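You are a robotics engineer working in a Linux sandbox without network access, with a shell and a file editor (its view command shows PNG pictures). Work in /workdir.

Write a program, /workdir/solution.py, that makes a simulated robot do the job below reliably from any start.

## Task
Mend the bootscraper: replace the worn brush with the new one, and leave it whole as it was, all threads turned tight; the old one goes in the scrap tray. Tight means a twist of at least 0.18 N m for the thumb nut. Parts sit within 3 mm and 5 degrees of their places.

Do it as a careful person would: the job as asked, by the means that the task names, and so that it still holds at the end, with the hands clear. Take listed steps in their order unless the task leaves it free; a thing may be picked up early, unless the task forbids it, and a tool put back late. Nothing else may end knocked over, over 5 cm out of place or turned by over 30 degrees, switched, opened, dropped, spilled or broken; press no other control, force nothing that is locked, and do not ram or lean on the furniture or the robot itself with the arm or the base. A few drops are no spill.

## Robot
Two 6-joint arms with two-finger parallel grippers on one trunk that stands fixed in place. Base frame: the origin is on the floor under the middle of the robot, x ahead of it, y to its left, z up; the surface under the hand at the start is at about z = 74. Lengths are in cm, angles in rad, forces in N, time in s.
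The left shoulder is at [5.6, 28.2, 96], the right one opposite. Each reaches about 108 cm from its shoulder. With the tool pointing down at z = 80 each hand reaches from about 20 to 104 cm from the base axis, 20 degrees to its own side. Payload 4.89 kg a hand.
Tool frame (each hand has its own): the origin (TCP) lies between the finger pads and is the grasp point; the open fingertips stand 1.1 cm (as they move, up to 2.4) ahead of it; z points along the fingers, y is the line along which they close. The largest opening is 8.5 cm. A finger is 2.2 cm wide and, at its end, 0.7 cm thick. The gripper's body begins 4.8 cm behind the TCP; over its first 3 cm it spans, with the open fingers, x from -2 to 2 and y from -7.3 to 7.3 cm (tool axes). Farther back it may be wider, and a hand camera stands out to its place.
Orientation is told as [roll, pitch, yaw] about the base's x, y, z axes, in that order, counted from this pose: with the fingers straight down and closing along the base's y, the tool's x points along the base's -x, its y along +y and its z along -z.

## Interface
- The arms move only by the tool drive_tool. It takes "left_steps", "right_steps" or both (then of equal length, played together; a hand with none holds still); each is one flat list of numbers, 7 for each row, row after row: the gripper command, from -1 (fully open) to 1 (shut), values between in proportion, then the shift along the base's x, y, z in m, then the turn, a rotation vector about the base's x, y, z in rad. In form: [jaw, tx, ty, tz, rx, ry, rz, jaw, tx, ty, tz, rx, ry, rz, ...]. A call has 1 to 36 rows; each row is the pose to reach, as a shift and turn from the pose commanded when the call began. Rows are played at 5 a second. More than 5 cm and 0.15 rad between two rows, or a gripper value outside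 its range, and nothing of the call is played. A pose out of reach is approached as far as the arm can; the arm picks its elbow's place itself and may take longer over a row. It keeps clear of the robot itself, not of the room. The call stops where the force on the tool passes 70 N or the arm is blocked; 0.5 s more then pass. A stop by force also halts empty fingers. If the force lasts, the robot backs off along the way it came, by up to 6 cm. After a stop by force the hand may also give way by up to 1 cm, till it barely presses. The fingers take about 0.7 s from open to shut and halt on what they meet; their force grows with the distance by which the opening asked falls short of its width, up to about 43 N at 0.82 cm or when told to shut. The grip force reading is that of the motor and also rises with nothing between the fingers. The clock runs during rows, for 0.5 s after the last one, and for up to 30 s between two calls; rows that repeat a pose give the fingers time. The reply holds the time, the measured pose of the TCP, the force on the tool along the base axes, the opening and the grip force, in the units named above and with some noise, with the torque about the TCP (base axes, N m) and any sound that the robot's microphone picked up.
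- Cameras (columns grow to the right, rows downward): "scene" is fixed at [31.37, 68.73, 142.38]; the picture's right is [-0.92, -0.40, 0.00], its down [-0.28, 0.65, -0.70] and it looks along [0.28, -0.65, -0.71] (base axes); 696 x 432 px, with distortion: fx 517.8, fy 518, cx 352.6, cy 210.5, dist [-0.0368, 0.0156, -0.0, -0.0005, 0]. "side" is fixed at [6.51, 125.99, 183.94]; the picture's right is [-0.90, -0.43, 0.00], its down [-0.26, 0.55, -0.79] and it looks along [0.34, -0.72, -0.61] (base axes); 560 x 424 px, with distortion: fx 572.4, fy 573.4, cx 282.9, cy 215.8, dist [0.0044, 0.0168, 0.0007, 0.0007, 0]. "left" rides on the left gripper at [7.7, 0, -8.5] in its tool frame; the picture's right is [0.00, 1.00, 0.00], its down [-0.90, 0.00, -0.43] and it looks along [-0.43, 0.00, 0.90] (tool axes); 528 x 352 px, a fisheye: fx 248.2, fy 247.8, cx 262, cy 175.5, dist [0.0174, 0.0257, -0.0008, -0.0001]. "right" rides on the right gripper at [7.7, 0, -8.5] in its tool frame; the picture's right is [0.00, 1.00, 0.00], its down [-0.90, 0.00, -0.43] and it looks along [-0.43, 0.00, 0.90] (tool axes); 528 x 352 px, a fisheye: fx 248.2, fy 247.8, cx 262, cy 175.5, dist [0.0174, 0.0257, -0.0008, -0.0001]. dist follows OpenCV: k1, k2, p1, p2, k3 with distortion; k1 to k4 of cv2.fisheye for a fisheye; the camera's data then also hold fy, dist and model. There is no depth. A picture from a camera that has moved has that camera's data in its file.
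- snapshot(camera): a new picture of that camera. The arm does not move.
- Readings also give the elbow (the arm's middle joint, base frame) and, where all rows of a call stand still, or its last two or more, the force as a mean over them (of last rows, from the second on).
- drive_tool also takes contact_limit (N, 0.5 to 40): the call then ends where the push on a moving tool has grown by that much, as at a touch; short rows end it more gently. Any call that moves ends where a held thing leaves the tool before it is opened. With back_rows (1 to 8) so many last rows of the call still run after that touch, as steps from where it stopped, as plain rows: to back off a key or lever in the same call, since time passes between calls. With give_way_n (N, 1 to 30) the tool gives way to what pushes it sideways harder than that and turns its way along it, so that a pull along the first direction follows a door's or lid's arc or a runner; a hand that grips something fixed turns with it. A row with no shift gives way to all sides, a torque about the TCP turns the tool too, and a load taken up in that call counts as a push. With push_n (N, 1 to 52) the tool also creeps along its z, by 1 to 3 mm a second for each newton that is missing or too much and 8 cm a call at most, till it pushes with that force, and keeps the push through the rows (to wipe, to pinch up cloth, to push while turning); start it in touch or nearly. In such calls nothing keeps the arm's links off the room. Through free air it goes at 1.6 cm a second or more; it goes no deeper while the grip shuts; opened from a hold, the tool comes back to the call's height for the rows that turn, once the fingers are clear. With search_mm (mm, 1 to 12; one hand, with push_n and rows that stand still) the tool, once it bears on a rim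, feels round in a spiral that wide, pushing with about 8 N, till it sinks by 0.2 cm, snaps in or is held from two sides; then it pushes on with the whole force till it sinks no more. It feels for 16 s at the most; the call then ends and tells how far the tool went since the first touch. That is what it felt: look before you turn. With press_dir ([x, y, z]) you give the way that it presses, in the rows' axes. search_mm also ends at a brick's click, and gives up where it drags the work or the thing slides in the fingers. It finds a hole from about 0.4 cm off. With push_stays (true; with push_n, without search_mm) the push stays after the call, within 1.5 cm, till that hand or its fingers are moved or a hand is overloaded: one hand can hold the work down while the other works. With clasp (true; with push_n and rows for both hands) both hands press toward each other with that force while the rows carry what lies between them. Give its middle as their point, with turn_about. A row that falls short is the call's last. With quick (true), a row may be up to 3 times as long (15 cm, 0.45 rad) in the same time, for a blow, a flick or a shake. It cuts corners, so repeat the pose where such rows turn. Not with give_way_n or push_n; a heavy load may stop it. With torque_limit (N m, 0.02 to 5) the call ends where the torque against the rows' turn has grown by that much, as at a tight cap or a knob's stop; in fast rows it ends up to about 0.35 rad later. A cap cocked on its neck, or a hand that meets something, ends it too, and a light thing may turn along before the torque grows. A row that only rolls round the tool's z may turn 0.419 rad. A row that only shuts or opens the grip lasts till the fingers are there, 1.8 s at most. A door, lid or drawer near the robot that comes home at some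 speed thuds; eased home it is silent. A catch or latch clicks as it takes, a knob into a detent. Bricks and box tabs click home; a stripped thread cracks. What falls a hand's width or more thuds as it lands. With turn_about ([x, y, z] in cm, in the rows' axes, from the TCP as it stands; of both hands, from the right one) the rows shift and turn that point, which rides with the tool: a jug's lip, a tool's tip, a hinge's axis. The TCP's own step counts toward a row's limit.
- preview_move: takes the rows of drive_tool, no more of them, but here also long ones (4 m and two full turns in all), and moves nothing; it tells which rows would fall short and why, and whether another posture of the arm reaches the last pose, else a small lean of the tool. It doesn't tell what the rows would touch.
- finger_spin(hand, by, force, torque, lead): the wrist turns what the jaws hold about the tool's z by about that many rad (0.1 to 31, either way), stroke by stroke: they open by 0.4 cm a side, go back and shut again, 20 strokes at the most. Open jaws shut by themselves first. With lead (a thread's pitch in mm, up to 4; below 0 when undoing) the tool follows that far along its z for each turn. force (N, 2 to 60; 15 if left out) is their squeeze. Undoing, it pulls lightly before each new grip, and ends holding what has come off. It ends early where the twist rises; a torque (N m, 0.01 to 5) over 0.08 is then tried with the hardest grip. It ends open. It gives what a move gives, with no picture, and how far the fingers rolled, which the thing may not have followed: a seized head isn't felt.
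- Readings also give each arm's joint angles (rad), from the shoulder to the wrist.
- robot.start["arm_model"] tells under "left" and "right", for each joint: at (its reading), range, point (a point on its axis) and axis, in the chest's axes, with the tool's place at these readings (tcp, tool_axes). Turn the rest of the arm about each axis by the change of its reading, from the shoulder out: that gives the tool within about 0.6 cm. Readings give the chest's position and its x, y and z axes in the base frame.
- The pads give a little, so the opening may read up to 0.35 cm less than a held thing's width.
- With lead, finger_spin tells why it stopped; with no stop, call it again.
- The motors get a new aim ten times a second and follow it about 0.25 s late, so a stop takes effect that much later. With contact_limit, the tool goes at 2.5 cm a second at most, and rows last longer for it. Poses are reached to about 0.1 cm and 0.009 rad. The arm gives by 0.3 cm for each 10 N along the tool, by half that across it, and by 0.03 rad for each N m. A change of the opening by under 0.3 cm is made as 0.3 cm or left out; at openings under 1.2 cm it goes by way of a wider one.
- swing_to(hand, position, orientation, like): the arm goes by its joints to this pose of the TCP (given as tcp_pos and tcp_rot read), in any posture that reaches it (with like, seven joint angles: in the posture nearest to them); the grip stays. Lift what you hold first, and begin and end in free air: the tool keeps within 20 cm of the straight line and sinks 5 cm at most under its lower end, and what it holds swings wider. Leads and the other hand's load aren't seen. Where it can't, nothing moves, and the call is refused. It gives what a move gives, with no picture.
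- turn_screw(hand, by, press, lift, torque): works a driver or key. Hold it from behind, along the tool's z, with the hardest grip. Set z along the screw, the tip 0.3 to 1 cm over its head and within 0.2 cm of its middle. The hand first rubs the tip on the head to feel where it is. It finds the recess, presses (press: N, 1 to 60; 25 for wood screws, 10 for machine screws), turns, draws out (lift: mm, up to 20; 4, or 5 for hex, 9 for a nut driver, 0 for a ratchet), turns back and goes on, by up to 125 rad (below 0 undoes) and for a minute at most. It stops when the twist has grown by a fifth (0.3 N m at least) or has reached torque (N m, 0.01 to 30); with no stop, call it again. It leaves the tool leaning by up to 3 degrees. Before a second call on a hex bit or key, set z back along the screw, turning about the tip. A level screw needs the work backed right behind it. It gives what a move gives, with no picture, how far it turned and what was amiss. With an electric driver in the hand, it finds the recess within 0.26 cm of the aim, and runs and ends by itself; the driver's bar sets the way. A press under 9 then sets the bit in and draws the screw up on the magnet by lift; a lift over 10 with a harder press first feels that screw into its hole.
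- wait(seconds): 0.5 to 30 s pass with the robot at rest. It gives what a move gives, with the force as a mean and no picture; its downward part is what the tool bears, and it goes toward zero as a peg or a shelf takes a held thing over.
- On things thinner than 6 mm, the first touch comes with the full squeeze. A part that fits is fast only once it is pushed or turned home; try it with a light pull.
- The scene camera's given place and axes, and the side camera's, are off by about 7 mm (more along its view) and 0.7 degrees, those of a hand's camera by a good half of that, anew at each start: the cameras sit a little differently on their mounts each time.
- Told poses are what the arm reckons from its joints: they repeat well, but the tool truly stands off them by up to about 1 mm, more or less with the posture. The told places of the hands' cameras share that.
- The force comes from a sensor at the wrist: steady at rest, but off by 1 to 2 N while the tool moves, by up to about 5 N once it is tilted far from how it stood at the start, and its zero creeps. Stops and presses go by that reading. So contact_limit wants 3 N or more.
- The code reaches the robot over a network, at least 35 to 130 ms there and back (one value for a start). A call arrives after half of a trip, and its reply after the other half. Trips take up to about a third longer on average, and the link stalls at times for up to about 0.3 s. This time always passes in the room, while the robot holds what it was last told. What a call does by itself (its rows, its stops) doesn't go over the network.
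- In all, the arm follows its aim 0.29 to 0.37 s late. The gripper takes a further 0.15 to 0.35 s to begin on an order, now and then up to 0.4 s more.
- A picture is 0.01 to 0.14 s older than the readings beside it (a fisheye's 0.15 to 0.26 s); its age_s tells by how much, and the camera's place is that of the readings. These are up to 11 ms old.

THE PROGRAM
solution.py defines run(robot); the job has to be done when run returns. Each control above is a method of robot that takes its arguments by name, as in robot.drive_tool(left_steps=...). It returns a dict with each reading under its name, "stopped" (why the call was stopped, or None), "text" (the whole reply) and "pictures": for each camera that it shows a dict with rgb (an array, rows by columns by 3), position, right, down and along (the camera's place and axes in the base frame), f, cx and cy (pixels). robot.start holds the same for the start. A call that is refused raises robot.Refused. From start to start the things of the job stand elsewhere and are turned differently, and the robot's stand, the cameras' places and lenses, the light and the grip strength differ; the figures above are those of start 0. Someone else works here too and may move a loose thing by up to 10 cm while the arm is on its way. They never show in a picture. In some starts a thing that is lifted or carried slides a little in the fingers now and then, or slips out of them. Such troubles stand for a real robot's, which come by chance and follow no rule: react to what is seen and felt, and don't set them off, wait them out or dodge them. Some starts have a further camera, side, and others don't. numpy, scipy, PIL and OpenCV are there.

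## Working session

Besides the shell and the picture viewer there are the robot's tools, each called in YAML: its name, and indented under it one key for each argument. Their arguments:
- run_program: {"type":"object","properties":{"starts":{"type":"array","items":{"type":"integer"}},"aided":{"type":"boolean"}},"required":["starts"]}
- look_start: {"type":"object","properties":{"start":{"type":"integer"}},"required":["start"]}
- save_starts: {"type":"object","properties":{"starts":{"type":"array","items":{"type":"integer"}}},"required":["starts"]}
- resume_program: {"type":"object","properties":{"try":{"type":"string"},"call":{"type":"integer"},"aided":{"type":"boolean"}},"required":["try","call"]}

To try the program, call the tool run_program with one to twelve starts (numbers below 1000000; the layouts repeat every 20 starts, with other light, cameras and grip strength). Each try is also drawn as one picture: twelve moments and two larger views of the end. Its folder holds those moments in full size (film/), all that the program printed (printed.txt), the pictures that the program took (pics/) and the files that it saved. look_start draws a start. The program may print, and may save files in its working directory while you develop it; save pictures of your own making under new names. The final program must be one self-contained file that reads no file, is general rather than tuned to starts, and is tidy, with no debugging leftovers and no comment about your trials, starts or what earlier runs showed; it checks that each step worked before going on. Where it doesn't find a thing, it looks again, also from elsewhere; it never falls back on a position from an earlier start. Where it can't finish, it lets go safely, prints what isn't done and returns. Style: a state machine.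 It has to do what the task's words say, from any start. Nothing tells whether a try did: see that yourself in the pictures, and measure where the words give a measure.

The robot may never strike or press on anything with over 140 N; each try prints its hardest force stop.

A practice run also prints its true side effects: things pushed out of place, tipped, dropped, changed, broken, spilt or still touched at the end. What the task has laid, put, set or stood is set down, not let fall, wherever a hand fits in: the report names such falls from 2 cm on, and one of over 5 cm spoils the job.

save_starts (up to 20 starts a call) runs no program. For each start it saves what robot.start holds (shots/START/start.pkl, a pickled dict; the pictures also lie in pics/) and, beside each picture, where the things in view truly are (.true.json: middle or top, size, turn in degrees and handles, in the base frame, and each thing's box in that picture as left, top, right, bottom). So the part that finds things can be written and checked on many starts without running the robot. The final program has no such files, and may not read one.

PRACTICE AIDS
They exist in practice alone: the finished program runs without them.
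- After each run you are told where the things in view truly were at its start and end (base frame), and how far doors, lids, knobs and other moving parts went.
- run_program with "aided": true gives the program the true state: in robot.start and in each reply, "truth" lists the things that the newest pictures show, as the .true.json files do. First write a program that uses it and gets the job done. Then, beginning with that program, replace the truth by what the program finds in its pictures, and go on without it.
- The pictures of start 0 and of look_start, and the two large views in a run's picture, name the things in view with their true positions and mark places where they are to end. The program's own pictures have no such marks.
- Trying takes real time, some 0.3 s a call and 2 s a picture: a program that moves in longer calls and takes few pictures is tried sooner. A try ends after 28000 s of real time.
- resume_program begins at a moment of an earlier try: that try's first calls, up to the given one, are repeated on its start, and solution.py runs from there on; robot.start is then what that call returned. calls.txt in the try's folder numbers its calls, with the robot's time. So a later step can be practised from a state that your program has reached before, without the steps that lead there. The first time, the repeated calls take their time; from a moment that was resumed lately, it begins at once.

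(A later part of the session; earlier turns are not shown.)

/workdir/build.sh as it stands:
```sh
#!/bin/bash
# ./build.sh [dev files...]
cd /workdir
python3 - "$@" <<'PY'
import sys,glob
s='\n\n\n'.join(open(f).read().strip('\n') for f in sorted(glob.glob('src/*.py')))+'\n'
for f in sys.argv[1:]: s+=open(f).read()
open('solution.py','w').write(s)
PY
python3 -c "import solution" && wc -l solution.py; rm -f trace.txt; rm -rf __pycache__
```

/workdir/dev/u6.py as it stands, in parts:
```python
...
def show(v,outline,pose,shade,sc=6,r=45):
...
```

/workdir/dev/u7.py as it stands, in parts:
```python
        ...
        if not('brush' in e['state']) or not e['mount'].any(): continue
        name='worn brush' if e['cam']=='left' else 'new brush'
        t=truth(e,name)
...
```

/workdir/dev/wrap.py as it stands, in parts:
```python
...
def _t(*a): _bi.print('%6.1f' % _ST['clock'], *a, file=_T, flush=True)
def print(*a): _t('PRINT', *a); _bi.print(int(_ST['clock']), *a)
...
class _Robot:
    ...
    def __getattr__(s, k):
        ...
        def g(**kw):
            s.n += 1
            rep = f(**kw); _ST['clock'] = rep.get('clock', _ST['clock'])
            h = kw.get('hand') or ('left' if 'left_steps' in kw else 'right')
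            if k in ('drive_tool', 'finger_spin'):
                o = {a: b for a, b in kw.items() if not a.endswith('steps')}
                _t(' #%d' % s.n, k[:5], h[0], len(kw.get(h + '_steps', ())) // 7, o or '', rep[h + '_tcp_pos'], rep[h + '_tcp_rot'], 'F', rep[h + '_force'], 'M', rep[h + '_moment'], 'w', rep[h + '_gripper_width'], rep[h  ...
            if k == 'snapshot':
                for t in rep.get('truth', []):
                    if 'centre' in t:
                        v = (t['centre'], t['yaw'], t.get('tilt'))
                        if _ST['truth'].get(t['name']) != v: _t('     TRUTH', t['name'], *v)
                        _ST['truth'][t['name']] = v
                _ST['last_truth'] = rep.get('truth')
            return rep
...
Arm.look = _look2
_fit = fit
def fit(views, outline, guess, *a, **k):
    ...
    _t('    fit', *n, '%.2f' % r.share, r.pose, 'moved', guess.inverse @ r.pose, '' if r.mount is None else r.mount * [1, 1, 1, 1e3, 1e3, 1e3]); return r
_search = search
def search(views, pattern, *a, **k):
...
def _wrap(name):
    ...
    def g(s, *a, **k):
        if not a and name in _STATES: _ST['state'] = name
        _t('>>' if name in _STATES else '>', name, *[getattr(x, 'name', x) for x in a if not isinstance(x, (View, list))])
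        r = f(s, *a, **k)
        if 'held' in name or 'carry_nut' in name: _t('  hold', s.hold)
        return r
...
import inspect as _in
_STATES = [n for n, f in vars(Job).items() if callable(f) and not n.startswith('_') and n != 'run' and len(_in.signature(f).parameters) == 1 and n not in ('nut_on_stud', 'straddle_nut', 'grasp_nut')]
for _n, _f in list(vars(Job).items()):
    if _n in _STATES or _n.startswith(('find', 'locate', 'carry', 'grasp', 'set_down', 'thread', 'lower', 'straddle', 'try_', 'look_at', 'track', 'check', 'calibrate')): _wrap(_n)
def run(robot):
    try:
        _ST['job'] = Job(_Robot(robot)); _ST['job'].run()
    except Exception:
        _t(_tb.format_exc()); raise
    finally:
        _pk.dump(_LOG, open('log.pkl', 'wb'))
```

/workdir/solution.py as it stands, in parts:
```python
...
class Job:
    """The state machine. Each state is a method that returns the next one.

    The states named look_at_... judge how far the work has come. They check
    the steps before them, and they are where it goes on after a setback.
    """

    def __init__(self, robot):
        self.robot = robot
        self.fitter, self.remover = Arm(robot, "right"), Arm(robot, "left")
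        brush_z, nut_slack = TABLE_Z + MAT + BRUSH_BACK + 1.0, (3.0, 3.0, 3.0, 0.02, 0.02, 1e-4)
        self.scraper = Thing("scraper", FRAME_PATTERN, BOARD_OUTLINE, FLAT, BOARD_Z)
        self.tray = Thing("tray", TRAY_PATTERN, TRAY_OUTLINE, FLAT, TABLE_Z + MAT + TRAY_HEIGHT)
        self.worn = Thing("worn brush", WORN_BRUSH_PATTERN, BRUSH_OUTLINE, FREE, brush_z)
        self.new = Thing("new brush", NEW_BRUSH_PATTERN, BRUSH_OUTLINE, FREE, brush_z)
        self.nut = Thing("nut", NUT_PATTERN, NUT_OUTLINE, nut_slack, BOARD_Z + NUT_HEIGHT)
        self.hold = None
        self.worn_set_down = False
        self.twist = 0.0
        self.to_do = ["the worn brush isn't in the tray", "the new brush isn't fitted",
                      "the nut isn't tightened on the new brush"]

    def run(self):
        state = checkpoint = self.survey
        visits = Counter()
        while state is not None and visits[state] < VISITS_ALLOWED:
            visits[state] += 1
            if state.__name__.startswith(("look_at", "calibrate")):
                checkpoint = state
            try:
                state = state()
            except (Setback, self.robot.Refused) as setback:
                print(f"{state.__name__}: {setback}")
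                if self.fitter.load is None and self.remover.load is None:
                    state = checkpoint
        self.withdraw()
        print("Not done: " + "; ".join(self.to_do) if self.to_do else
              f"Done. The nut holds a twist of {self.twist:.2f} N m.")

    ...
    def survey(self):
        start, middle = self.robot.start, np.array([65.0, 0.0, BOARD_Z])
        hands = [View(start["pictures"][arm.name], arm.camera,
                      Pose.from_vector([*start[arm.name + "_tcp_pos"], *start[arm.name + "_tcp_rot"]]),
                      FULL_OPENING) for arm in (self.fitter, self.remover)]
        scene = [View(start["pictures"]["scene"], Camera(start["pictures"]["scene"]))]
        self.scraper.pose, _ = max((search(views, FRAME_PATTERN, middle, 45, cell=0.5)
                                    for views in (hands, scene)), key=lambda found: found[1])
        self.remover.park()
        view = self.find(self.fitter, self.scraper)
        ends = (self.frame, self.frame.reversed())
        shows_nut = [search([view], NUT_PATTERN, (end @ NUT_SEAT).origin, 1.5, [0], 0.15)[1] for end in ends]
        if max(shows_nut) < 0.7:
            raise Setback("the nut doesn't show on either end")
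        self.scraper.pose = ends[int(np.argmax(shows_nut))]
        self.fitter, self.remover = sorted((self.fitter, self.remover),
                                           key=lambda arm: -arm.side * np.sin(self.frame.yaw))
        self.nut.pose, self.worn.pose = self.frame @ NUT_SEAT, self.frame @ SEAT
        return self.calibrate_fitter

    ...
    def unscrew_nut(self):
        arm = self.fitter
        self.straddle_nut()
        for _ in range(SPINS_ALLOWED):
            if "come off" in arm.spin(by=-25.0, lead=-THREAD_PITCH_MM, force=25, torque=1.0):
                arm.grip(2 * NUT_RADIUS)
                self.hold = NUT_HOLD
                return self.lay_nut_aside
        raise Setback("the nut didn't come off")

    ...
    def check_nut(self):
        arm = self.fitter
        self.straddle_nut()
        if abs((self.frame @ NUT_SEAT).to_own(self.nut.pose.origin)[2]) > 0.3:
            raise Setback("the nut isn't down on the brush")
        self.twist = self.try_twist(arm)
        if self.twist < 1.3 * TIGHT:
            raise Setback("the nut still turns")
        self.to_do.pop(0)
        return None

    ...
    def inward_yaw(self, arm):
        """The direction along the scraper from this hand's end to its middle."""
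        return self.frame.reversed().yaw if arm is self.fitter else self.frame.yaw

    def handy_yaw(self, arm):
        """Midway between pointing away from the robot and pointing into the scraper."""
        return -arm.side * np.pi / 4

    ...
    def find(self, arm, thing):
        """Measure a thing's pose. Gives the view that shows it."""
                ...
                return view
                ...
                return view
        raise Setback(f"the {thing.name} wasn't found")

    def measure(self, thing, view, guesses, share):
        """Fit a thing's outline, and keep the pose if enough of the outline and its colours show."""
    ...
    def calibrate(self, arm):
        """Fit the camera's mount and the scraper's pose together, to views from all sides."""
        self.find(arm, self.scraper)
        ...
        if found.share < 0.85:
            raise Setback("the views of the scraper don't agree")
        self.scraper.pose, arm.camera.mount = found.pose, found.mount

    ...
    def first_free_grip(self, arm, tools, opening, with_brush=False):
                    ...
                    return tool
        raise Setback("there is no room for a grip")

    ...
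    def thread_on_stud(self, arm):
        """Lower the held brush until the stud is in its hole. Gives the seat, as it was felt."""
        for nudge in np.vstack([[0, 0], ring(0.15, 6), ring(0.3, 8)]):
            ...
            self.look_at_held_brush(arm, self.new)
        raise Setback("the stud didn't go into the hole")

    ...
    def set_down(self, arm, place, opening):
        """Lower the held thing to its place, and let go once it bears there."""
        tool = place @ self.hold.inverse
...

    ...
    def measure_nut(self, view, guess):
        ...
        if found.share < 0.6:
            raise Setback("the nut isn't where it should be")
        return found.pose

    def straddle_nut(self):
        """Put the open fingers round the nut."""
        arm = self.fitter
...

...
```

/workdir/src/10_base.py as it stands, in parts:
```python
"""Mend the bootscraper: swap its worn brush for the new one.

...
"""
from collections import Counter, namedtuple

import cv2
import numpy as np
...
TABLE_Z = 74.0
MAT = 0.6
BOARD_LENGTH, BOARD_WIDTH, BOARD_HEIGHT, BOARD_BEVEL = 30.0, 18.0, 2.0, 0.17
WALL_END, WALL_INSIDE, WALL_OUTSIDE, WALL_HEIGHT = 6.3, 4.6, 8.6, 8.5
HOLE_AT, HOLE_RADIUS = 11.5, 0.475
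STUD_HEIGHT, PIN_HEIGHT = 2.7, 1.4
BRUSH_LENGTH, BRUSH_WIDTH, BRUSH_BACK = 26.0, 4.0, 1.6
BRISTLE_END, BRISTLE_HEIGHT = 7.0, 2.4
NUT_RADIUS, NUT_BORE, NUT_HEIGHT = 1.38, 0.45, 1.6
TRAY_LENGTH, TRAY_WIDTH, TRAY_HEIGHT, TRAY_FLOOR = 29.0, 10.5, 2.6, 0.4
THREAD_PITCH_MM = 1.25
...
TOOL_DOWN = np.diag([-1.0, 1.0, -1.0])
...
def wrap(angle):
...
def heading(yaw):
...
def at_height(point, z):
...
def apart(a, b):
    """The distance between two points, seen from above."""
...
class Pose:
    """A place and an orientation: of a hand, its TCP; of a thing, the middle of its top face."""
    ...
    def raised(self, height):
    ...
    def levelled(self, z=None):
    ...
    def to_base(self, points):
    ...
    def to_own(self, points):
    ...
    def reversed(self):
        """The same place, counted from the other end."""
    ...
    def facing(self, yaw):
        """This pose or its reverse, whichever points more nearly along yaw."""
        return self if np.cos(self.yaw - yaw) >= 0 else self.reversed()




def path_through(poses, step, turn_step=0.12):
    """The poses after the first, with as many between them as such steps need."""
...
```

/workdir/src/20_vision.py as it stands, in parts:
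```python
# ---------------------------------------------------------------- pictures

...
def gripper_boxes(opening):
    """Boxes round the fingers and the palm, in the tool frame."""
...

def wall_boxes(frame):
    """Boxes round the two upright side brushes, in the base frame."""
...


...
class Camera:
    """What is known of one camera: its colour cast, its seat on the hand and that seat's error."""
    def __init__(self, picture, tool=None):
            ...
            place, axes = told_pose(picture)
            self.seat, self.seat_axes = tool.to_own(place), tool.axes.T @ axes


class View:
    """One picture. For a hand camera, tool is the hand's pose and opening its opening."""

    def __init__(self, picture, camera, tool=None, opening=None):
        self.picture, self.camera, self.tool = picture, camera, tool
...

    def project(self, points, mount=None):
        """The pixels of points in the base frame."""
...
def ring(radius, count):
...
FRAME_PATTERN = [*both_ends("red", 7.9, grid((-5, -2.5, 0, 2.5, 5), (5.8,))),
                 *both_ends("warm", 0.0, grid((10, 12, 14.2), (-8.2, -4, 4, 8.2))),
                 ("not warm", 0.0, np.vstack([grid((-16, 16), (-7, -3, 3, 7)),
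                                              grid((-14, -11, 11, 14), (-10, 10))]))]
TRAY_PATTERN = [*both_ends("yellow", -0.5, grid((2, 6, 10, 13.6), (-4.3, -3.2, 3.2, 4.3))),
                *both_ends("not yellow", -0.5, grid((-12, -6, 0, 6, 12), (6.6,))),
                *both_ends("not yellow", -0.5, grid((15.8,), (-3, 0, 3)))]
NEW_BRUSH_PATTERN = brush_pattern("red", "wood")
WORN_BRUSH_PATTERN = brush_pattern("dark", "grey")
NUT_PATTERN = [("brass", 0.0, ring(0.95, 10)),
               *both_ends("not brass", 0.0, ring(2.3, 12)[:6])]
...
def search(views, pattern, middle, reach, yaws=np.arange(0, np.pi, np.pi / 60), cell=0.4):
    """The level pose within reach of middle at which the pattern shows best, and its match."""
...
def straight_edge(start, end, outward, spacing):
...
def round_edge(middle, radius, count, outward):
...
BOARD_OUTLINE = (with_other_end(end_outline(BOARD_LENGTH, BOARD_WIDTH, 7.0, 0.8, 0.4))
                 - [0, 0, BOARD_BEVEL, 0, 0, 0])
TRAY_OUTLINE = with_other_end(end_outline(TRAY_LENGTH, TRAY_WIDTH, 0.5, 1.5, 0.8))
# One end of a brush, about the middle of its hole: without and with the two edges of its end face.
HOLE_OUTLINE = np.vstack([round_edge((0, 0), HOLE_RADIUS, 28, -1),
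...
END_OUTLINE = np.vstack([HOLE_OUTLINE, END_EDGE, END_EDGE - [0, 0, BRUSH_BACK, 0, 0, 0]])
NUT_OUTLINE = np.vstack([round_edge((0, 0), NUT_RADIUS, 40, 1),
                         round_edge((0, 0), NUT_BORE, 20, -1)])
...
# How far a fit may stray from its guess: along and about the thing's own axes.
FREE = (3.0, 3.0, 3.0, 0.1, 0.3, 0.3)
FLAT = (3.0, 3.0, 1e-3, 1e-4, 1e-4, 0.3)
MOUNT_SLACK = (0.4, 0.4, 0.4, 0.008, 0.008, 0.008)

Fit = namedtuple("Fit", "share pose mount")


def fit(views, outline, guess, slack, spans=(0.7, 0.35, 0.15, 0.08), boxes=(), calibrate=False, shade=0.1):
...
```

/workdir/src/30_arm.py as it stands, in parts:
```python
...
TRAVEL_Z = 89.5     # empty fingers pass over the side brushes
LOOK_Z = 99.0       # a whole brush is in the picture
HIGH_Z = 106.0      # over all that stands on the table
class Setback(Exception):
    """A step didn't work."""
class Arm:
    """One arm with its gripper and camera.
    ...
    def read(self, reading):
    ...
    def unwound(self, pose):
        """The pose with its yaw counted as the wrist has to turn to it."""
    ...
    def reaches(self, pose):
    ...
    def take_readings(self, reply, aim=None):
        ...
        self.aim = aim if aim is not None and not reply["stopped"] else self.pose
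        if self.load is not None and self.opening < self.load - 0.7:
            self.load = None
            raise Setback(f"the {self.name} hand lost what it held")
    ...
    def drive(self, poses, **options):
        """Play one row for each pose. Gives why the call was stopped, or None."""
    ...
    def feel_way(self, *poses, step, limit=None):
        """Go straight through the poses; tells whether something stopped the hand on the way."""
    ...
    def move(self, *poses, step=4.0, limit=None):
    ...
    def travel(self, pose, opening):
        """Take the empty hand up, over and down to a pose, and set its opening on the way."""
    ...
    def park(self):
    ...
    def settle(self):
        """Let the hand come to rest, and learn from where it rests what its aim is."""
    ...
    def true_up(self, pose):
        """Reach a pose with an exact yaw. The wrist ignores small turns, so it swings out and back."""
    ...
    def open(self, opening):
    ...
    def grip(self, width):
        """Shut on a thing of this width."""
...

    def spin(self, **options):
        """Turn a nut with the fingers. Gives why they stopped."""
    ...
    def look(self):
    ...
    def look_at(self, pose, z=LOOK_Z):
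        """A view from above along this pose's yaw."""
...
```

```bash
cd /workdir && cp -r src dev/src_v1 && cat > src/40_task.py <<'EOF'
# ----------------------------------------------------------------- the job

MAT_Z = TABLE_Z + MAT
BOARD_Z = MAT_Z + BOARD_HEIGHT
CARRY_Z = BOARD_Z + STUD_HEIGHT + 1.0 + BRUSH_BACK      # a brush or the nut passes over the stud
OVER_WALLS_Z = BOARD_Z + WALL_HEIGHT + 2.0 + BRUSH_BACK

# Places in the tray's frame and in the scraper's, whose x points to the stud.
IN_TRAY = Pose([0, 0, TRAY_FLOOR - TRAY_HEIGHT + BRUSH_BACK])
SEAT = Pose([0, 0, BRUSH_BACK], np.pi)
NUT_SEAT = Pose([HOLE_AT, 0, BRUSH_BACK + NUT_HEIGHT], np.pi)
NUT_RESTS = [Pose([12.3, side * 6.2, NUT_HEIGHT], np.pi) for side in (1, -1)]

# How things lie in the hand; a brush is held by its near end and points away from the camera.
BRUSH_HOLD, BRUSH_OPENING = Pose([8.8, 0, -0.9]), 5.6
NUT_HOLD, NUT_OPENING = Pose([0, 0, -1.0]), 4.2
NEAR_HOLE, FAR_HOLE, FAR_END = (Pose([u, 0, 0]) for u in (-HOLE_AT, HOLE_AT, BRUSH_LENGTH / 2))
UNDERSIDE = np.array([(u, v, -BRUSH_BACK) for u in np.linspace(-13, 13, 27) for v in (-2, 2)])

TIGHT, TWIST = 0.18, 0.35                               # N m: asked for, and applied
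VISITS_ALLOWED = 12


class Thing:
    """How a thing looks, at about what height, and where it was last seen."""

    def __init__(self, name, pattern, z, measure, outline=None):
        self.name, self.pattern, self.z, self.measure, self.outline = name, pattern, z, measure, outline
        self.pose = None


class Job:
    """The state machine. Each state is a method that returns the next one.

    The states named look_at_... judge how far the work has come, and so check
    the steps before them. After a setback the hands set down what they hold,
    and the work goes on from the last of these states.
    """

    def __init__(self, robot):
        self.robot = robot
        self.fitter, self.remover = Arm(robot, "right"), Arm(robot, "left")
        self.scraper = Thing("scraper", FRAME_PATTERN, BOARD_Z, self.measure_flat, BOARD_OUTLINE)
        self.tray = Thing("tray", TRAY_PATTERN, MAT_Z + TRAY_HEIGHT, self.measure_flat, TRAY_OUTLINE)
        self.worn = Thing("worn brush", WORN_BRUSH_PATTERN, MAT_Z + BRUSH_BACK + 1.0, self.measure_brush)
        self.new = Thing("new brush", NEW_BRUSH_PATTERN, MAT_Z + BRUSH_BACK + 1.0, self.measure_brush)
        self.nut = Thing("nut", NUT_PATTERN, BOARD_Z + NUT_HEIGHT, self.measure_nut)
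        self.hold = None
        self.swings = cycle((0.0, 0.008, -0.008, 0.016, -0.016))
        self.twist = 0.0
        self.to_do = {self.worn: "the worn brush isn't in the tray",
                      self.new: "the new brush isn't fitted",
                      self.nut: "the nut isn't tightened on the new brush"}

    def run(self):
        state = checkpoint = self.survey
        visits = Counter()
        while state is not None and visits[state] < VISITS_ALLOWED:
            visits[state] += 1
            if state.__name__.startswith("look_at"):
                checkpoint = state
            try:
                state = state()
            except (Setback, self.robot.Refused) as setback:
                print(f"{state.__name__}: {setback}")
                self.with_both_arms(Arm.let_go)
                state = checkpoint
        self.with_both_arms(Arm.let_go)
        self.with_both_arms(Arm.park)
        print("Not done: " + "; ".join(self.to_do.values()) if self.to_do else
              f"Done. The nut holds a twist of {self.twist:.2f} N m.")

    def with_both_arms(self, action):
        for arm in (self.fitter, self.remover):
            try:
                action(arm)
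            except (Setback, self.robot.Refused) as setback:
                print(f"{action.__name__}: {setback}")

    # States: getting to know the place

    def survey(self):
        """Find the scraper roughly in the first pictures."""
        pictures, middle = self.robot.start["pictures"], np.array([65.0, 0.0, BOARD_Z])
        hands = [View(pictures[arm.name], arm.camera, arm.pose, arm.opening)
                 for arm in (self.fitter, self.remover)]
        scene = [View(pictures["scene"], Camera(pictures["scene"]))]
        pose, _ = max((search(views, FRAME_PATTERN, middle, 45, cell=0.5) for views in (hands, scene)),
                      key=lambda found: found[1])
        self.scraper.pose = pose.facing(-np.pi / 2)
        return self.look_at_scraper

    def look_at_scraper(self):
        """Calibrate the cameras; the hand at the nut's end of the scraper is to be the fitter."""
        for arm in (self.remover, self.fitter):
            if not arm.camera.calibrated:
                self.calibrate(arm)
        for _ in range(2):
            seat = self.frame @ NUT_SEAT
            self.remover.park()
            if search([self.fitter.look_at(seat)], NUT_PATTERN, seat.origin, 1.5, [0], 0.15)[1] > 0.7:
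                self.nut.pose, self.worn.pose = seat, self.frame @ SEAT
                return self.look_at_nut_to_remove
            self.scraper.pose, self.fitter, self.remover = self.frame.reversed(), self.remover, self.fitter
        self.find(self.fitter, self.scraper)
        raise Setback("the nut doesn't show on either end")

    # States: taking the nut off

    def look_at_nut_to_remove(self):
        self.track_frame(self.fitter, self.find(self.fitter, self.nut))
        u, v, _ = self.frame.to_own(self.nut.pose.origin)
        if self.nut_on_stud():
            return self.unscrew_nut
        if abs(v) < 4.6 and abs(u) < BOARD_LENGTH / 2:
            self.straddle_nut()
            return self.lay_nut_aside
        return self.look_at_worn_brush

    def unscrew_nut(self):
        arm = self.fitter
        self.straddle_nut()
        for _ in range(4):
            if "come off" in arm.spin(by=-25.0, lead=-THREAD_PITCH_MM, force=25, torque=1.0):
                return self.lay_nut_aside
        arm.open(NUT_OPENING)
        return self.look_at_nut_to_remove

    def lay_nut_aside(self):
        arm = self.fitter
        rest = min((self.frame @ rest for rest in NUT_RESTS), key=lambda p: apart(p.origin, arm.shoulder))
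        self.grip_nut()
        self.carry_nut(rest)
        self.set_down(arm, self.nut, rest, NUT_OPENING)
        return self.look_at_nut_to_remove

    # States: scrapping the worn brush

    def look_at_worn_brush(self):
        arm = self.remover
        self.find(arm, self.tray)
        view = self.find(arm, self.worn)
        if self.in_tray(self.worn.pose):
            self.to_do.pop(self.worn, None)
            return self.look_at_new_brush
        self.track_frame(arm, view)
        return self.scrap_worn_brush

    def scrap_worn_brush(self):
        arm = self.remover
        self.tray.pose = self.tray.pose.facing(self.handy_yaw(arm))
        self.pick_brush(arm, self.worn)
        self.bring_over(arm, self.worn, self.tray, IN_TRAY)
        self.set_down(arm, self.worn, self.tray.pose @ IN_TRAY, BRUSH_OPENING)
        return self.look_at_worn_brush

    # States: fitting the new brush

    def look_at_new_brush(self):
        self.locate_frame(self.fitter)
        self.find(self.fitter, self.new)
        if self.is_seated(self.new.pose):
            self.to_do.pop(self.new, None)
            return self.look_at_nut_to_fit
        return self.fit_new_brush

    def fit_new_brush(self):
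        """Each time that the far hole has missed the pin, the brush is swung another way about the stud."""
        arm = self.fitter
        self.pick_brush(arm, self.new)
        self.bring_over(arm, self.new, self.scraper, SEAT)
        seat = self.thread_on_stud(arm) @ NEAR_HOLE @ Pose([0, 0, 0], next(self.swings)) @ FAR_HOLE
        arm.true_up(seat.raised(PIN_HEIGHT + 0.4) @ self.hold.inverse)
        self.set_down(arm, self.new, seat, BRUSH_OPENING)
        return self.look_at_new_brush

    # States: putting the nut back

    def look_at_nut_to_fit(self):
        self.track_frame(self.fitter, self.find(self.fitter, self.nut))
        self.straddle_nut()
        return self.tighten_nut if self.nut_on_stud() else self.start_nut

    def start_nut(self):
        arm = self.fitter
        self.grip_nut()
        for _ in range(3):
            seat = self.frame @ NUT_SEAT
            self.carry_nut(seat)
            arm.feel_way(seat.raised(0.3) @ self.hold.inverse, step=0.15, limit=3)
            if "sank" in (arm.drive([arm.aim] * 10, push_n=8, search_mm=3) or ""):
                self.nut.pose = arm.pose @ self.hold
                return self.tighten_nut
            arm.aim = arm.pose
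        raise Setback("the nut didn't go onto the stud")

    def tighten_nut(self):
        for _ in range(4):
            if self.fitter.spin(by=25.0, lead=THREAD_PITCH_MM, force=20, torque=TWIST):
                break
        self.fitter.open(NUT_OPENING)
        return self.check_nut

    def check_nut(self):
        self.nut.pose = self.frame @ NUT_SEAT
        self.straddle_nut()
        self.twist = self.try_twist(self.fitter)
        if self.twist < 1.2 * TIGHT:
            raise Setback("the nut still turns")
        if self.nut.pose.origin[2] > (self.frame @ NUT_SEAT).origin[2] + 0.3:
            return self.unscrew_nut
        del self.to_do[self.nut]
        return None

    # Finding things

    @property
    def frame(self):
        return self.scraper.pose

    def inward_yaw(self, arm):
        """The direction along the scraper from this hand's end to its middle."""
        return self.frame.reversed().yaw if arm is self.fitter else self.frame.yaw

    def handy_yaw(self, arm):
        """Midway between pointing away from the robot and pointing into the scraper."""
        return self.inward_yaw(arm) + arm.side * np.pi / 4

    def lookouts(self, arm, thing):
        """Where to look for a thing, from what height and how far around: where it was, then all over."""
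        place = thing.pose
        if place is None:
            place = Pose(self.frame.origin - 27 * heading(self.inward_yaw(arm)), self.frame.yaw + np.pi / 2)
        else:
            yield place.facing(self.handy_yaw(arm)), LOOK_Z, 3
        yield place.facing(self.handy_yaw(arm)), LOOK_Z, 24
        yield Pose(place.origin, place.yaw + np.pi / 2).facing(self.handy_yaw(arm)), HIGH_Z, 24
        for x, y in ((55, 30), (75, 30), (75, 0), (55, 0), (55, -20)):
            yield Pose([x, arm.side * y, TABLE_Z]), HIGH_Z, 24

    def find(self, arm, thing):
        """Search for a thing's colours and measure its pose. Gives the view that shows it."""
        (self.remover if arm is self.fitter else self.fitter).park()
        options = dict(yaws=[self.inward_yaw(arm)], cell=0.2) if thing is self.nut else {}
        for lookout, z, reach in self.lookouts(arm, thing):
            view = arm.look_at(lookout, z)
            pose, score = search([view], thing.pattern, at_height(lookout.origin, thing.z), reach, **options)
            if score < (0.7 if reach < 10 else 0.55):
                continue
            if z != LOOK_Z or apart(pose.origin, lookout.origin) > 2.5 or abs(np.sin(pose.yaw - lookout.yaw)) > 0.3:
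                view = arm.look_at(pose.facing(self.handy_yaw(arm)))
                pose, _ = search([view], thing.pattern, pose.origin, 8, **options)
            pose = thing.measure(thing, view, pose, arm)
            if pose is not None:
                thing.pose = pose if thing.pose is None else pose.facing(thing.pose.yaw)
                return view
        raise Setback(f"the {thing.name} wasn't found")

    def measure_flat(self, thing, view, guess, arm):
        """The pose of the scraper or the tray, or None."""
        guesses = [guess @ Pose([shift, 0, 0]) for shift in (0, -0.8, 0.8)]
        found = best_fit(view, thing.outline, guesses, FLAT, calibrate=not arm.camera.calibrated,
                         boxes=wall_boxes(guess if thing is self.scraper else self.frame))
        return found.pose if found.share > 0.65 else None

    def measure_nut(self, nut, view, guess, arm):
        """The nut's pose, or None. From afar its height is unsure, so it is taken to lie on what is there."""
        for z, length, width in ((BOARD_Z + BRUSH_BACK, BRUSH_LENGTH, BRUSH_WIDTH),
                                 (BOARD_Z, BOARD_LENGTH, BOARD_WIDTH), (MAT_Z, np.inf, np.inf)):
            guess = view.along_sight(guess, z + NUT_HEIGHT - guess.origin[2])
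            if np.all(np.abs(self.frame.to_own(guess.origin)[:2]) < (length / 2, width / 2)):
                break
        guesses = [guess @ Pose([*shift, 0]) for shift in np.vstack([[0, 0], ring(0.5, 6)])]
        found = best_fit(view, NUT_OUTLINE, guesses, FLAT, spans=(0.4, 0.2, 0.1))
        return found.pose if found.share > 0.65 else None

    def measure_brush(self, brush, view, guess, arm):
        """A brush's pose from a closer look at each of its ends, or None."""
        guess = guess.facing(self.handy_yaw(arm))
        close = arm.look_at(guess, TRAVEL_Z)
        near = fit_end(close, [close.along_sight(guess @ NEAR_HOLE @ Pose([shift, 0, 0]), rise)
                               for rise in (0, 2.5) for shift in (0, -0.5, 0.5, -1, 1, -1.5, 1.5)], LYING)
        if near is None:
            return None
        end = near.levelled() @ FAR_HOLE @ FAR_HOLE
        far = fit_end(arm.look_at(end, TRAVEL_Z),
                      [(end @ Pose([0, shift, rise])).reversed()
                       for shift in (0, -0.5, 0.5) for rise in (0, 1.4, -1.4, 2.8, -2.8, 4.2, -4.2)], LYING)
        if far is None or abs(np.linalg.norm(far.origin - near.origin) - 2 * HOLE_AT) > 0.6:
            return None
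        x, y, z = far.origin - near.origin
        return Pose((near.origin + far.origin) / 2, np.arctan2(y, x), -np.arctan2(z, np.hypot(x, y)))

    def has_moved(self, thing, view):
        found = fit([view], thing.outline, thing.pose, FLAT, boxes=wall_boxes(self.frame))
        return found.share < 0.6 or apart(found.pose.origin, thing.pose.origin) > 0.5

    def track_frame(self, arm, view):
        if self.has_moved(self.scraper, view):
            self.locate_frame(arm)

    def along_frame(self, yaw):
        """A lookout from which both ends of the board show."""
        return Pose(self.frame.origin + 1.7 * heading(yaw), yaw)

    def locate_frame(self, arm):
        self.find(arm, self.scraper)
        view = arm.look_at(self.along_frame(self.inward_yaw(arm)), CLOSE_Z)
        self.scraper.pose = self.measure_flat(self.scraper, view, self.frame, arm) or self.frame

    def calibrate(self, arm):
        """Fit the camera's mount and the scraper's pose together, to views from all sides."""
        self.find(arm, self.scraper)
        inward = self.inward_yaw(arm)
        across = Pose(self.frame.origin, inward + np.pi / 2).facing(self.handy_yaw(arm))
        views = [arm.look_at(self.along_frame(inward + np.pi), CLOSE_Z),
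                 arm.look_at(across @ Pose([6, 9, 0]), CLOSE_Z),
                 arm.look_at(across @ Pose([6, 0, 0]), LOOK_Z + 4),
                 arm.look_at(across @ Pose([6, -9, 0]), CLOSE_Z),
                 arm.look_at(self.along_frame(inward), CLOSE_Z)]
        found = fit(views, BOARD_OUTLINE, self.frame, FLAT, spans=(1.2, 0.7, 0.35, 0.15, 0.08),
                    boxes=wall_boxes(self.frame), calibrate=True)
        if found.share < 0.85:
            raise Setback("the views of the scraper don't agree")
        self.scraper.pose, arm.camera.mount = found.pose, found.mount

    # Judging where things are

    def nut_on_stud(self):
        return apart(self.nut.pose.origin, (self.frame @ NUT_SEAT).origin) < 0.7

    def in_tray(self, brush):
        u, v, z = self.tray.pose.to_own(brush.to_base(UNDERSIDE)).T
        return np.abs(u).max() < TRAY_LENGTH / 2 and np.abs(v).max() < TRAY_WIDTH / 2 and z.max() < -0.9

    def is_seated(self, brush):
        holes, seat = np.array([NEAR_HOLE.origin, FAR_HOLE.origin]), self.frame @ SEAT
        return np.all(np.abs(seat.to_own(brush.facing(seat.yaw).to_base(holes)) - holes) < (0.4, 0.4, 0.6))

    def hits(self, points, margin, with_brush=False):
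        """Whether any of the points lies in the scraper or the tray's rim, or within the margin beside them."""
        u, v, z = self.frame.to_own(points).T
        u, v = np.abs(u) - margin, np.abs(v)
        hit = (u < BOARD_LENGTH / 2) & (v < BOARD_WIDTH / 2 + margin) & (z < -0.3)
        hit |= (u < WALL_END) & (v > WALL_INSIDE - margin) & (v < WALL_OUTSIDE + margin) & (z < WALL_HEIGHT)
        if with_brush:
            top = np.where(u < BRISTLE_END, BRUSH_BACK + BRISTLE_HEIGHT, BRUSH_BACK - 0.3)
            hit |= (u < BRUSH_LENGTH / 2) & (v < BRUSH_WIDTH / 2 + margin) & (z < top)
        if self.tray.pose is not None:
            u, v, z = self.tray.pose.to_own(points).T
            outside = np.maximum(np.abs(u) - TRAY_LENGTH / 2, np.abs(v) - TRAY_WIDTH / 2)
            hit |= (outside > -0.3 - margin) & (outside < margin) & (z < -0.3)
        return bool(hit.any())

    def first_free_grip(self, arm, tools, opening, with_brush=False):
        """The first of these poses that the hand reaches without touching anything."""
        for margin in (0.3, 0.0):
            for tool in tools:
                if arm.reaches(tool.raised(4)) and not self.hits(tool.to_base(hand_points(opening)), margin, with_brush):
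                    return tool
        raise Setback("there is no room for a grip")

    # Handling the brushes

    def pick_brush(self, arm, brush):
        """Grip a brush by one end and lift it, checking on the way that its other end comes along."""
        first = brush.pose.facing(self.handy_yaw(arm))
        tool = self.first_free_grip(arm, [(end @ BRUSH_HOLD.inverse).levelled()
                                          for end in (first, first.reversed())], BRUSH_OPENING)
        arm.travel(tool.raised(4), BRUSH_OPENING)
        view, end = arm.look(), first.facing(tool.yaw) @ NEAR_HOLE
        end = fit_end(view, [view.along_sight(end @ Pose([shift, 0, 0]), rise)
                             for rise in (0, -0.8, 0.8, -2.0) for shift in (0, -0.4, 0.4)], ALIGNED)
        if end is None:
            raise Setback(f"the {brush.name} isn't where it was")
        brush.pose = end @ FAR_HOLE
        tool = (brush.pose @ BRUSH_HOLD.inverse).levelled()
        arm.move(tool.raised(3), tool, step=0.4, limit=5)
        arm.grip(BRUSH_WIDTH)
        self.hold = arm.pose.inverse @ brush.pose
        self.see_held_brush(arm, brush)
        droop, lift = self.hold.pitch, CARRY_Z - BRUSH_BACK - brush.pose.to_base(UNDERSIDE)[:, 2].min()
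        for height in np.linspace(0, max(lift, 1.0), 4)[1:]:
            arm.move(tool.raised(height), step=0.4, limit=8)
            self.see_held_brush(arm, brush)
            if self.hold.pitch - droop > 0.045:
                raise Setback(f"the {brush.name} tipped in the fingers")

    def see_held_brush(self, arm, brush):
        """Measure how the brush lies in the hand; the flat pads keep it straight, but it may slide or droop."""
        view = arm.look()
        hold = Pose([self.hold.origin[0], 0, self.hold.origin[2]], 0, self.hold.pitch)
        end = fit_end(view, [view.tool @ Pose([shift, 0, drop], 0, droop) @ hold @ NEAR_HOLE
                             for shift, drop in ((0, 0), (0, -0.5), (0.4, 0), (-0.4, 0))
                             for droop in (0, 0.12, 0.25, -0.12)], HELD)
        if end is None:
            raise Setback(f"the {brush.name} doesn't show in the fingers")
        brush.pose = end @ FAR_HOLE
        self.hold = view.tool.inverse @ brush.pose
        if abs(self.hold.pitch) > 0.3:
            raise Setback(f"the {brush.name} droops too far")
        return view

    def plan_route(self, arm, start, goal):
        """Level poses of the held brush from start to goal: low and between the walls, if there is a way."""
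        def through(*poses):
            tips = [arm.unwound(pose @ FAR_END) for pose in poses]
            return [tip @ FAR_END.inverse for tip in path_through(tips, 1.0, 0.05)]

        def is_free(path, margin):
            tools = [pose @ self.hold.inverse for pose in path]
            points = [pose.to_base(UNDERSIDE) for pose in path]
            return all(map(arm.reaches, tools)) and not self.hits(np.vstack(points), margin)

        start, goal = start.levelled(CARRY_Z), goal.levelled(CARRY_Z)
        mouth = Pose(at_height(self.frame.origin, CARRY_Z), self.inward_yaw(arm)) @ Pose([-WALL_END, 0, 0])
        gates = [[mouth @ Pose([-4, 0, 0], angle) @ FAR_END.inverse, mouth @ Pose([4, 0, 0]) @ FAR_END.inverse]
                 for angle in (0, 0.4, -0.4, 0.8, -0.8)]
        paths = sorted((through(start, *way, goal) for way in ([], *gates, *(gate[::-1] for gate in gates))), key=len)
        for margin in (1.2, 0.6, 0.0):
            for path in paths:
                if is_free(path, margin):
                    return [start, *path]
        return through(start, start.levelled(OVER_WALLS_Z), goal.levelled(OVER_WALLS_Z), goal)

    def carry_brush(self, arm, brush, goal):
        """Bring the held brush over the goal, levelling it after each leg of the way. Gives the last view."""
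        path, done, stops = self.plan_route(arm, brush.pose, goal), 0, 0
        while stops < 4:
            leg = path[done:done + 14]
            try:
                stopped = arm.feel_way(*(pose @ self.hold.inverse for pose in leg), step=2.0, limit=6)
            finally:
                brush.pose = arm.pose @ self.hold
            view = self.see_held_brush(arm, brush)
            if stopped:
                nearest = np.argmin([np.linalg.norm((pose @ NEAR_HOLE).origin - arm.pose.origin) for pose in leg])
                done, stops = max(done + nearest - 5, 0), stops + 1
            elif done + len(leg) < len(path):
                done += len(leg) - 1
            else:
                return view
        raise Setback(f"the {brush.name} meets something on its way")

    def bring_over(self, arm, brush, target, place):
        """Carry the held brush over its place on the scraper or in the tray, wherever that is by then."""
        for _ in range(3):
            view = self.carry_brush(arm, brush, target.pose @ place)
            if not self.has_moved(target, view):
                return
            pose = target.measure(target, view, search([view], target.pattern, target.pose.origin, 12)[0], arm)
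            if pose is None:
                break
            target.pose = pose.facing(target.pose.yaw)
        raise Setback(f"the {target.name} isn't where it was")

    def thread_on_stud(self, arm):
        """Lower the held brush until the stud is in its hole. Gives the seat, as it was felt."""
        for nudge in np.vstack([[0, 0], [0, 0], ring(0.15, 6), ring(0.3, 8)]):
            seat = self.frame @ SEAT @ Pose([*nudge, 0])
            arm.true_up(seat.raised(STUD_HEIGHT + 0.5) @ self.hold.inverse)
            if not arm.feel_way(seat.raised(PIN_HEIGHT + 0.4) @ self.hold.inverse, step=0.15, limit=4):
                return seat
            arm.move(arm.aim.raised(1.0), step=0.5)
            self.see_held_brush(arm, self.new)
        raise Setback("the stud didn't go into the hole")

    def set_down(self, arm, thing, place, opening):
        """Lower the held thing to its place, and let go once it bears there."""
        thing.pose, tool = place, place @ self.hold.inverse
        arm.move(tool.raised(min(arm.aim.origin[2] - tool.origin[2], 2.0)), step=0.4, limit=5)
        if not arm.feel_way(tool.raised(-0.9), step=0.12, limit=4):
            raise Setback(f"nothing bears the {thing.name} where it should")
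        arm.open(opening)

    # Handling the nut

    def see_nut(self, guess):
        """The nut's pose, from close by."""
        view = self.fitter.look()
        pose, _ = search([view], NUT_PATTERN, guess.origin, 1.5, [guess.yaw], 0.1)
        guesses = [view.along_sight(start.levelled(), rise) for start in (guess, pose) for rise in (0, 0.7, -0.7)]
        found = best_fit(view, NUT_OUTLINE, [guess, guess.raised(0.7), guess.raised(-0.5), *guesses], UPRIGHT,
                         spans=(0.35, 0.15, 0.06))
        if found.share < 0.65:
            raise Setback("the nut isn't where it should be")
        self.nut.pose = found.pose
        return found.pose

    def straddle_nut(self):
        """Put the open fingers round the nut."""
        arm = self.fitter
        turns = sorted(np.arange(-12, 12) * np.pi / 12, key=abs)
        tools = [Pose(self.nut.pose.origin - NUT_HOLD.origin, self.inward_yaw(arm) + angle) for angle in turns]
        tool = self.first_free_grip(arm, tools, NUT_OPENING, with_brush=True)
        arm.travel(tool.raised(3), NUT_OPENING)
        tool = Pose(self.see_nut(self.nut.pose).origin - NUT_HOLD.origin, tool.yaw)
        arm.move(tool.raised(2), tool, step=0.3, limit=5)

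    def grip_nut(self):
        self.fitter.grip(2 * NUT_RADIUS)
        self.hold = NUT_HOLD

    def carry_nut(self, goal):
        """Lift the held nut and bring it over the goal, measuring how it lies in the fingers."""
        arm, goal = self.fitter, goal.levelled(CARRY_Z)

        def see_hold():
            self.hold = Pose(arm.pose.to_own(self.see_nut(arm.pose @ self.hold).origin))

        try:
            arm.move(arm.aim.levelled(CARRY_Z - self.hold.origin[2]), step=0.5, limit=12)
            see_hold()
            start, end = arm.aim.levelled(CARRY_Z - self.hold.origin[2]), arm.unwound(goal @ self.hold.inverse)
            hand = [tool.to_base(hand_points(2 * NUT_RADIUS)) for tool in path_through([start, end], 1.0)]
            over = [start.levelled(TRAVEL_Z), end.levelled(TRAVEL_Z)] if self.hits(np.vstack(hand), 0.3, True) else []
            arm.move(start, *over, end, step=1.0, limit=6)
            see_hold()
            arm.move(goal @ self.hold.inverse, step=0.5)
        finally:
            self.nut.pose = (arm.pose @ self.hold).levelled()

    def try_twist(self, arm):
        """Grip the nut and twist it on in small steps. Gives the twist that it bore at two steps in a row."""
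        arm.settle()
        zero, twists = arm.read("moment")[2], [0.0]
        arm.grip(2 * NUT_RADIUS)
        for _ in range(8):
            arm.drive([arm.aim @ Pose([0, 0, 0], -0.009)] * 3)
            twists.append(arm.read("moment")[2] - zero)
            if min(twists[-2:]) > 1.5 * TIGHT:
                break
        arm.open(NUT_OPENING)
        return max(map(min, twists, twists[1:]))


def run(robot):
    Job(robot).run()
EOF
python3 - <<'EOF'
p='src/10_base.py'; s=open(p).read()
s=s.replace("from collections import Counter, namedtuple\n","from collections import Counter, namedtuple\nfrom itertools import cycle\n")
s=s.replace("else self.reversed()\n\n\n\n\ndef","else self.reversed()\n\n\ndef")
open(p,'w').write(s)

p='src/20_vision.py'; s=open(p).read()
s=s.replace('''def wall_boxes(frame):''','''def hand_points(opening):
    """Points all over the gripper, in the frame of the hand's pose."""
    return np.vstack(gripper_boxes(opening)) @ TOOL_DOWN


def wall_boxes(frame):''')
s=s.replace('''tool.axes.T @ axes

''','''tool.axes.T @ axes

    @property
    def calibrated(self):
        return bool(self.mount.any())

''')
s=s.replace('''    def project(self, points''','''    def along_sight(self, pose, rise):
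        """The pose, raised along the line of sight to it."""
        sight = self.place() - pose.origin
        return Pose(pose.origin + sight * rise / sight[2], pose.yaw, pose.pitch, pose.roll)

    def project(self, points''')
a=s.index("# One end of a brush"); b=s.index("NUT_OUTLINE =")
s=s[:a]+'''# One end of a brush, about the middle of its hole, with both edges of its end face.
END_EDGE = straight_edge((-1.5, -1.65), (-1.5, 1.65), (-1, 0), 0.18)
END_OUTLINE = np.vstack([round_edge((0, 0), HOLE_RADIUS, 28, -1),
                         straight_edge((-1.15, 2), (3.0, 2), (0, 1), 0.17),
                         straight_edge((-1.15, -2), (3.0, -2), (0, -1), 0.17),
                         END_EDGE, END_EDGE - [0, 0, BRUSH_BACK, 0, 0, 0]])
'''+s[b:]
s=s.replace('''FREE = (3.0, 3.0, 3.0, 0.1, 0.3, 0.3)
FLAT = (3.0, 3.0, 1e-3, 1e-4, 1e-4, 0.3)
''','''FLAT = (3.0, 3.0, 1e-3, 1e-4, 1e-4, 0.3)
UPRIGHT = (3.0, 3.0, 3.0, 0.02, 0.02, 1e-4)
LYING = (1.0, 1.0, 2.0, 0.02, 0.02, 0.05)
ALIGNED = (1.0, 1.0, 1.0, 0.02, 0.01, 0.005)
HELD = (1.0, 0.3, 0.5, 0.003, 0.1, 0.003)
''')
s+='''

def fit_end(view, guesses, slack):
    """The pose of the hole in a brush's end, or None."""
    found = best_fit(view, END_OUTLINE, guesses, slack, spans=(0.45, 0.22, 0.11, 0.06), shade=0.25)
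    return found.pose if found.share > 0.7 else None
'''
open(p,'w').write(s)

p='src/30_arm.py'; s=open(p).read()
s=s.replace('''LOOK_Z = 99.0 ''','''CLOSE_Z = 91.5      # the scraper's board fills the picture
LOOK_Z = 99.0 ''')
s=s.replace('''        if self.load is not None and self.opening < self.load - 0.7:
''','''        if self.load is not None and (self.opening < self.load - 0.7 or "left the tool" in str(reply["stopped"])):
''')
s=s.replace('''    def spin(self, **options):''','''    def let_go(self):
        """Set down what the hand holds, on whatever is under it."""
        if self.load is not None:
            self.feel_way(self.aim.raised(TABLE_Z + 2.0 - self.aim.origin[2]), step=0.2, limit=4)
            self.open(self.load + 1.5)

    def spin(self, **options):''')
open(p,'w').write(s)

p='dev/wrap.py'; s=open(p).read()
a=s.index("_fit = fit"); b=s.index("_search = search")
s=s[:a]+'''_fit = fit; _bf = best_fit; _ST['q'] = 0
def _name(o): return [x for x, y in globals().items() if y is o and x.endswith('OUTLINE')]
def fit(views, outline, guess, *a, **k):
    r = _fit(views, outline, guess, *a, **k); _ST['nf'] = _ST.get('nf', 0) + 1
    if not _ST['q']: _t('    fit', *_name(outline), '%.2f' % r.share, r.pose, 'moved', guess.inverse @ r.pose, '' if r.mount is None else r.mount * [1, 1, 1, 1e3, 1e3, 1e3])
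    return r
def best_fit(view, outline, guesses, *a, **k):
    _ST['q'] = 1; _ST['nf'] = 0; r = _bf(view, outline, guesses, *a, **k); _ST['q'] = 0
    _LOG[-1].setdefault('fits', []).append((_name(outline)[0], r.share, r.pose.vector, [g.vector for g in guesses], a[0]))
    _t('    best', *_name(outline), '%.2f' % r.share, 'n%d' % _ST['nf'], r.pose, 'moved', guesses[0].inverse @ r.pose); return r
'''+s[b:]
a=s.index("_STATES = ["); b=s.index("def run(robot)")
s=s[:a]+'''_STATES = [n for n, f in vars(Job).items() if callable(f) and not n.startswith('_') and len(_in.signature(f).parameters) == 1 and n not in ('run', 'nut_on_stud', 'straddle_nut', 'grip_nut')]
for _n, _f in list(vars(Job).items()):
    if _n in _STATES or _n.startswith(('find', 'locate', 'carry', 'pick', 'set_down', 'thread', 'straddle', 'try_', 'see_held', 'calibrate')): _wrap(_n)
'''+s[b:]
s=s.replace("        _t('>>' if name","        if 'see_' not in name: _t('>>' if name")
s=s.replace("o = {a: b for a, b in kw.items() if not a.endswith('steps')}","o = ' '.join('%s%s' % (a[:2], b) for a, b in kw.items() if not a.endswith(('steps', 'hand')))")
open(p,'w').write(s)
EOF
./build.sh dev/wrap.py
```

```text
1275 solution.py
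```

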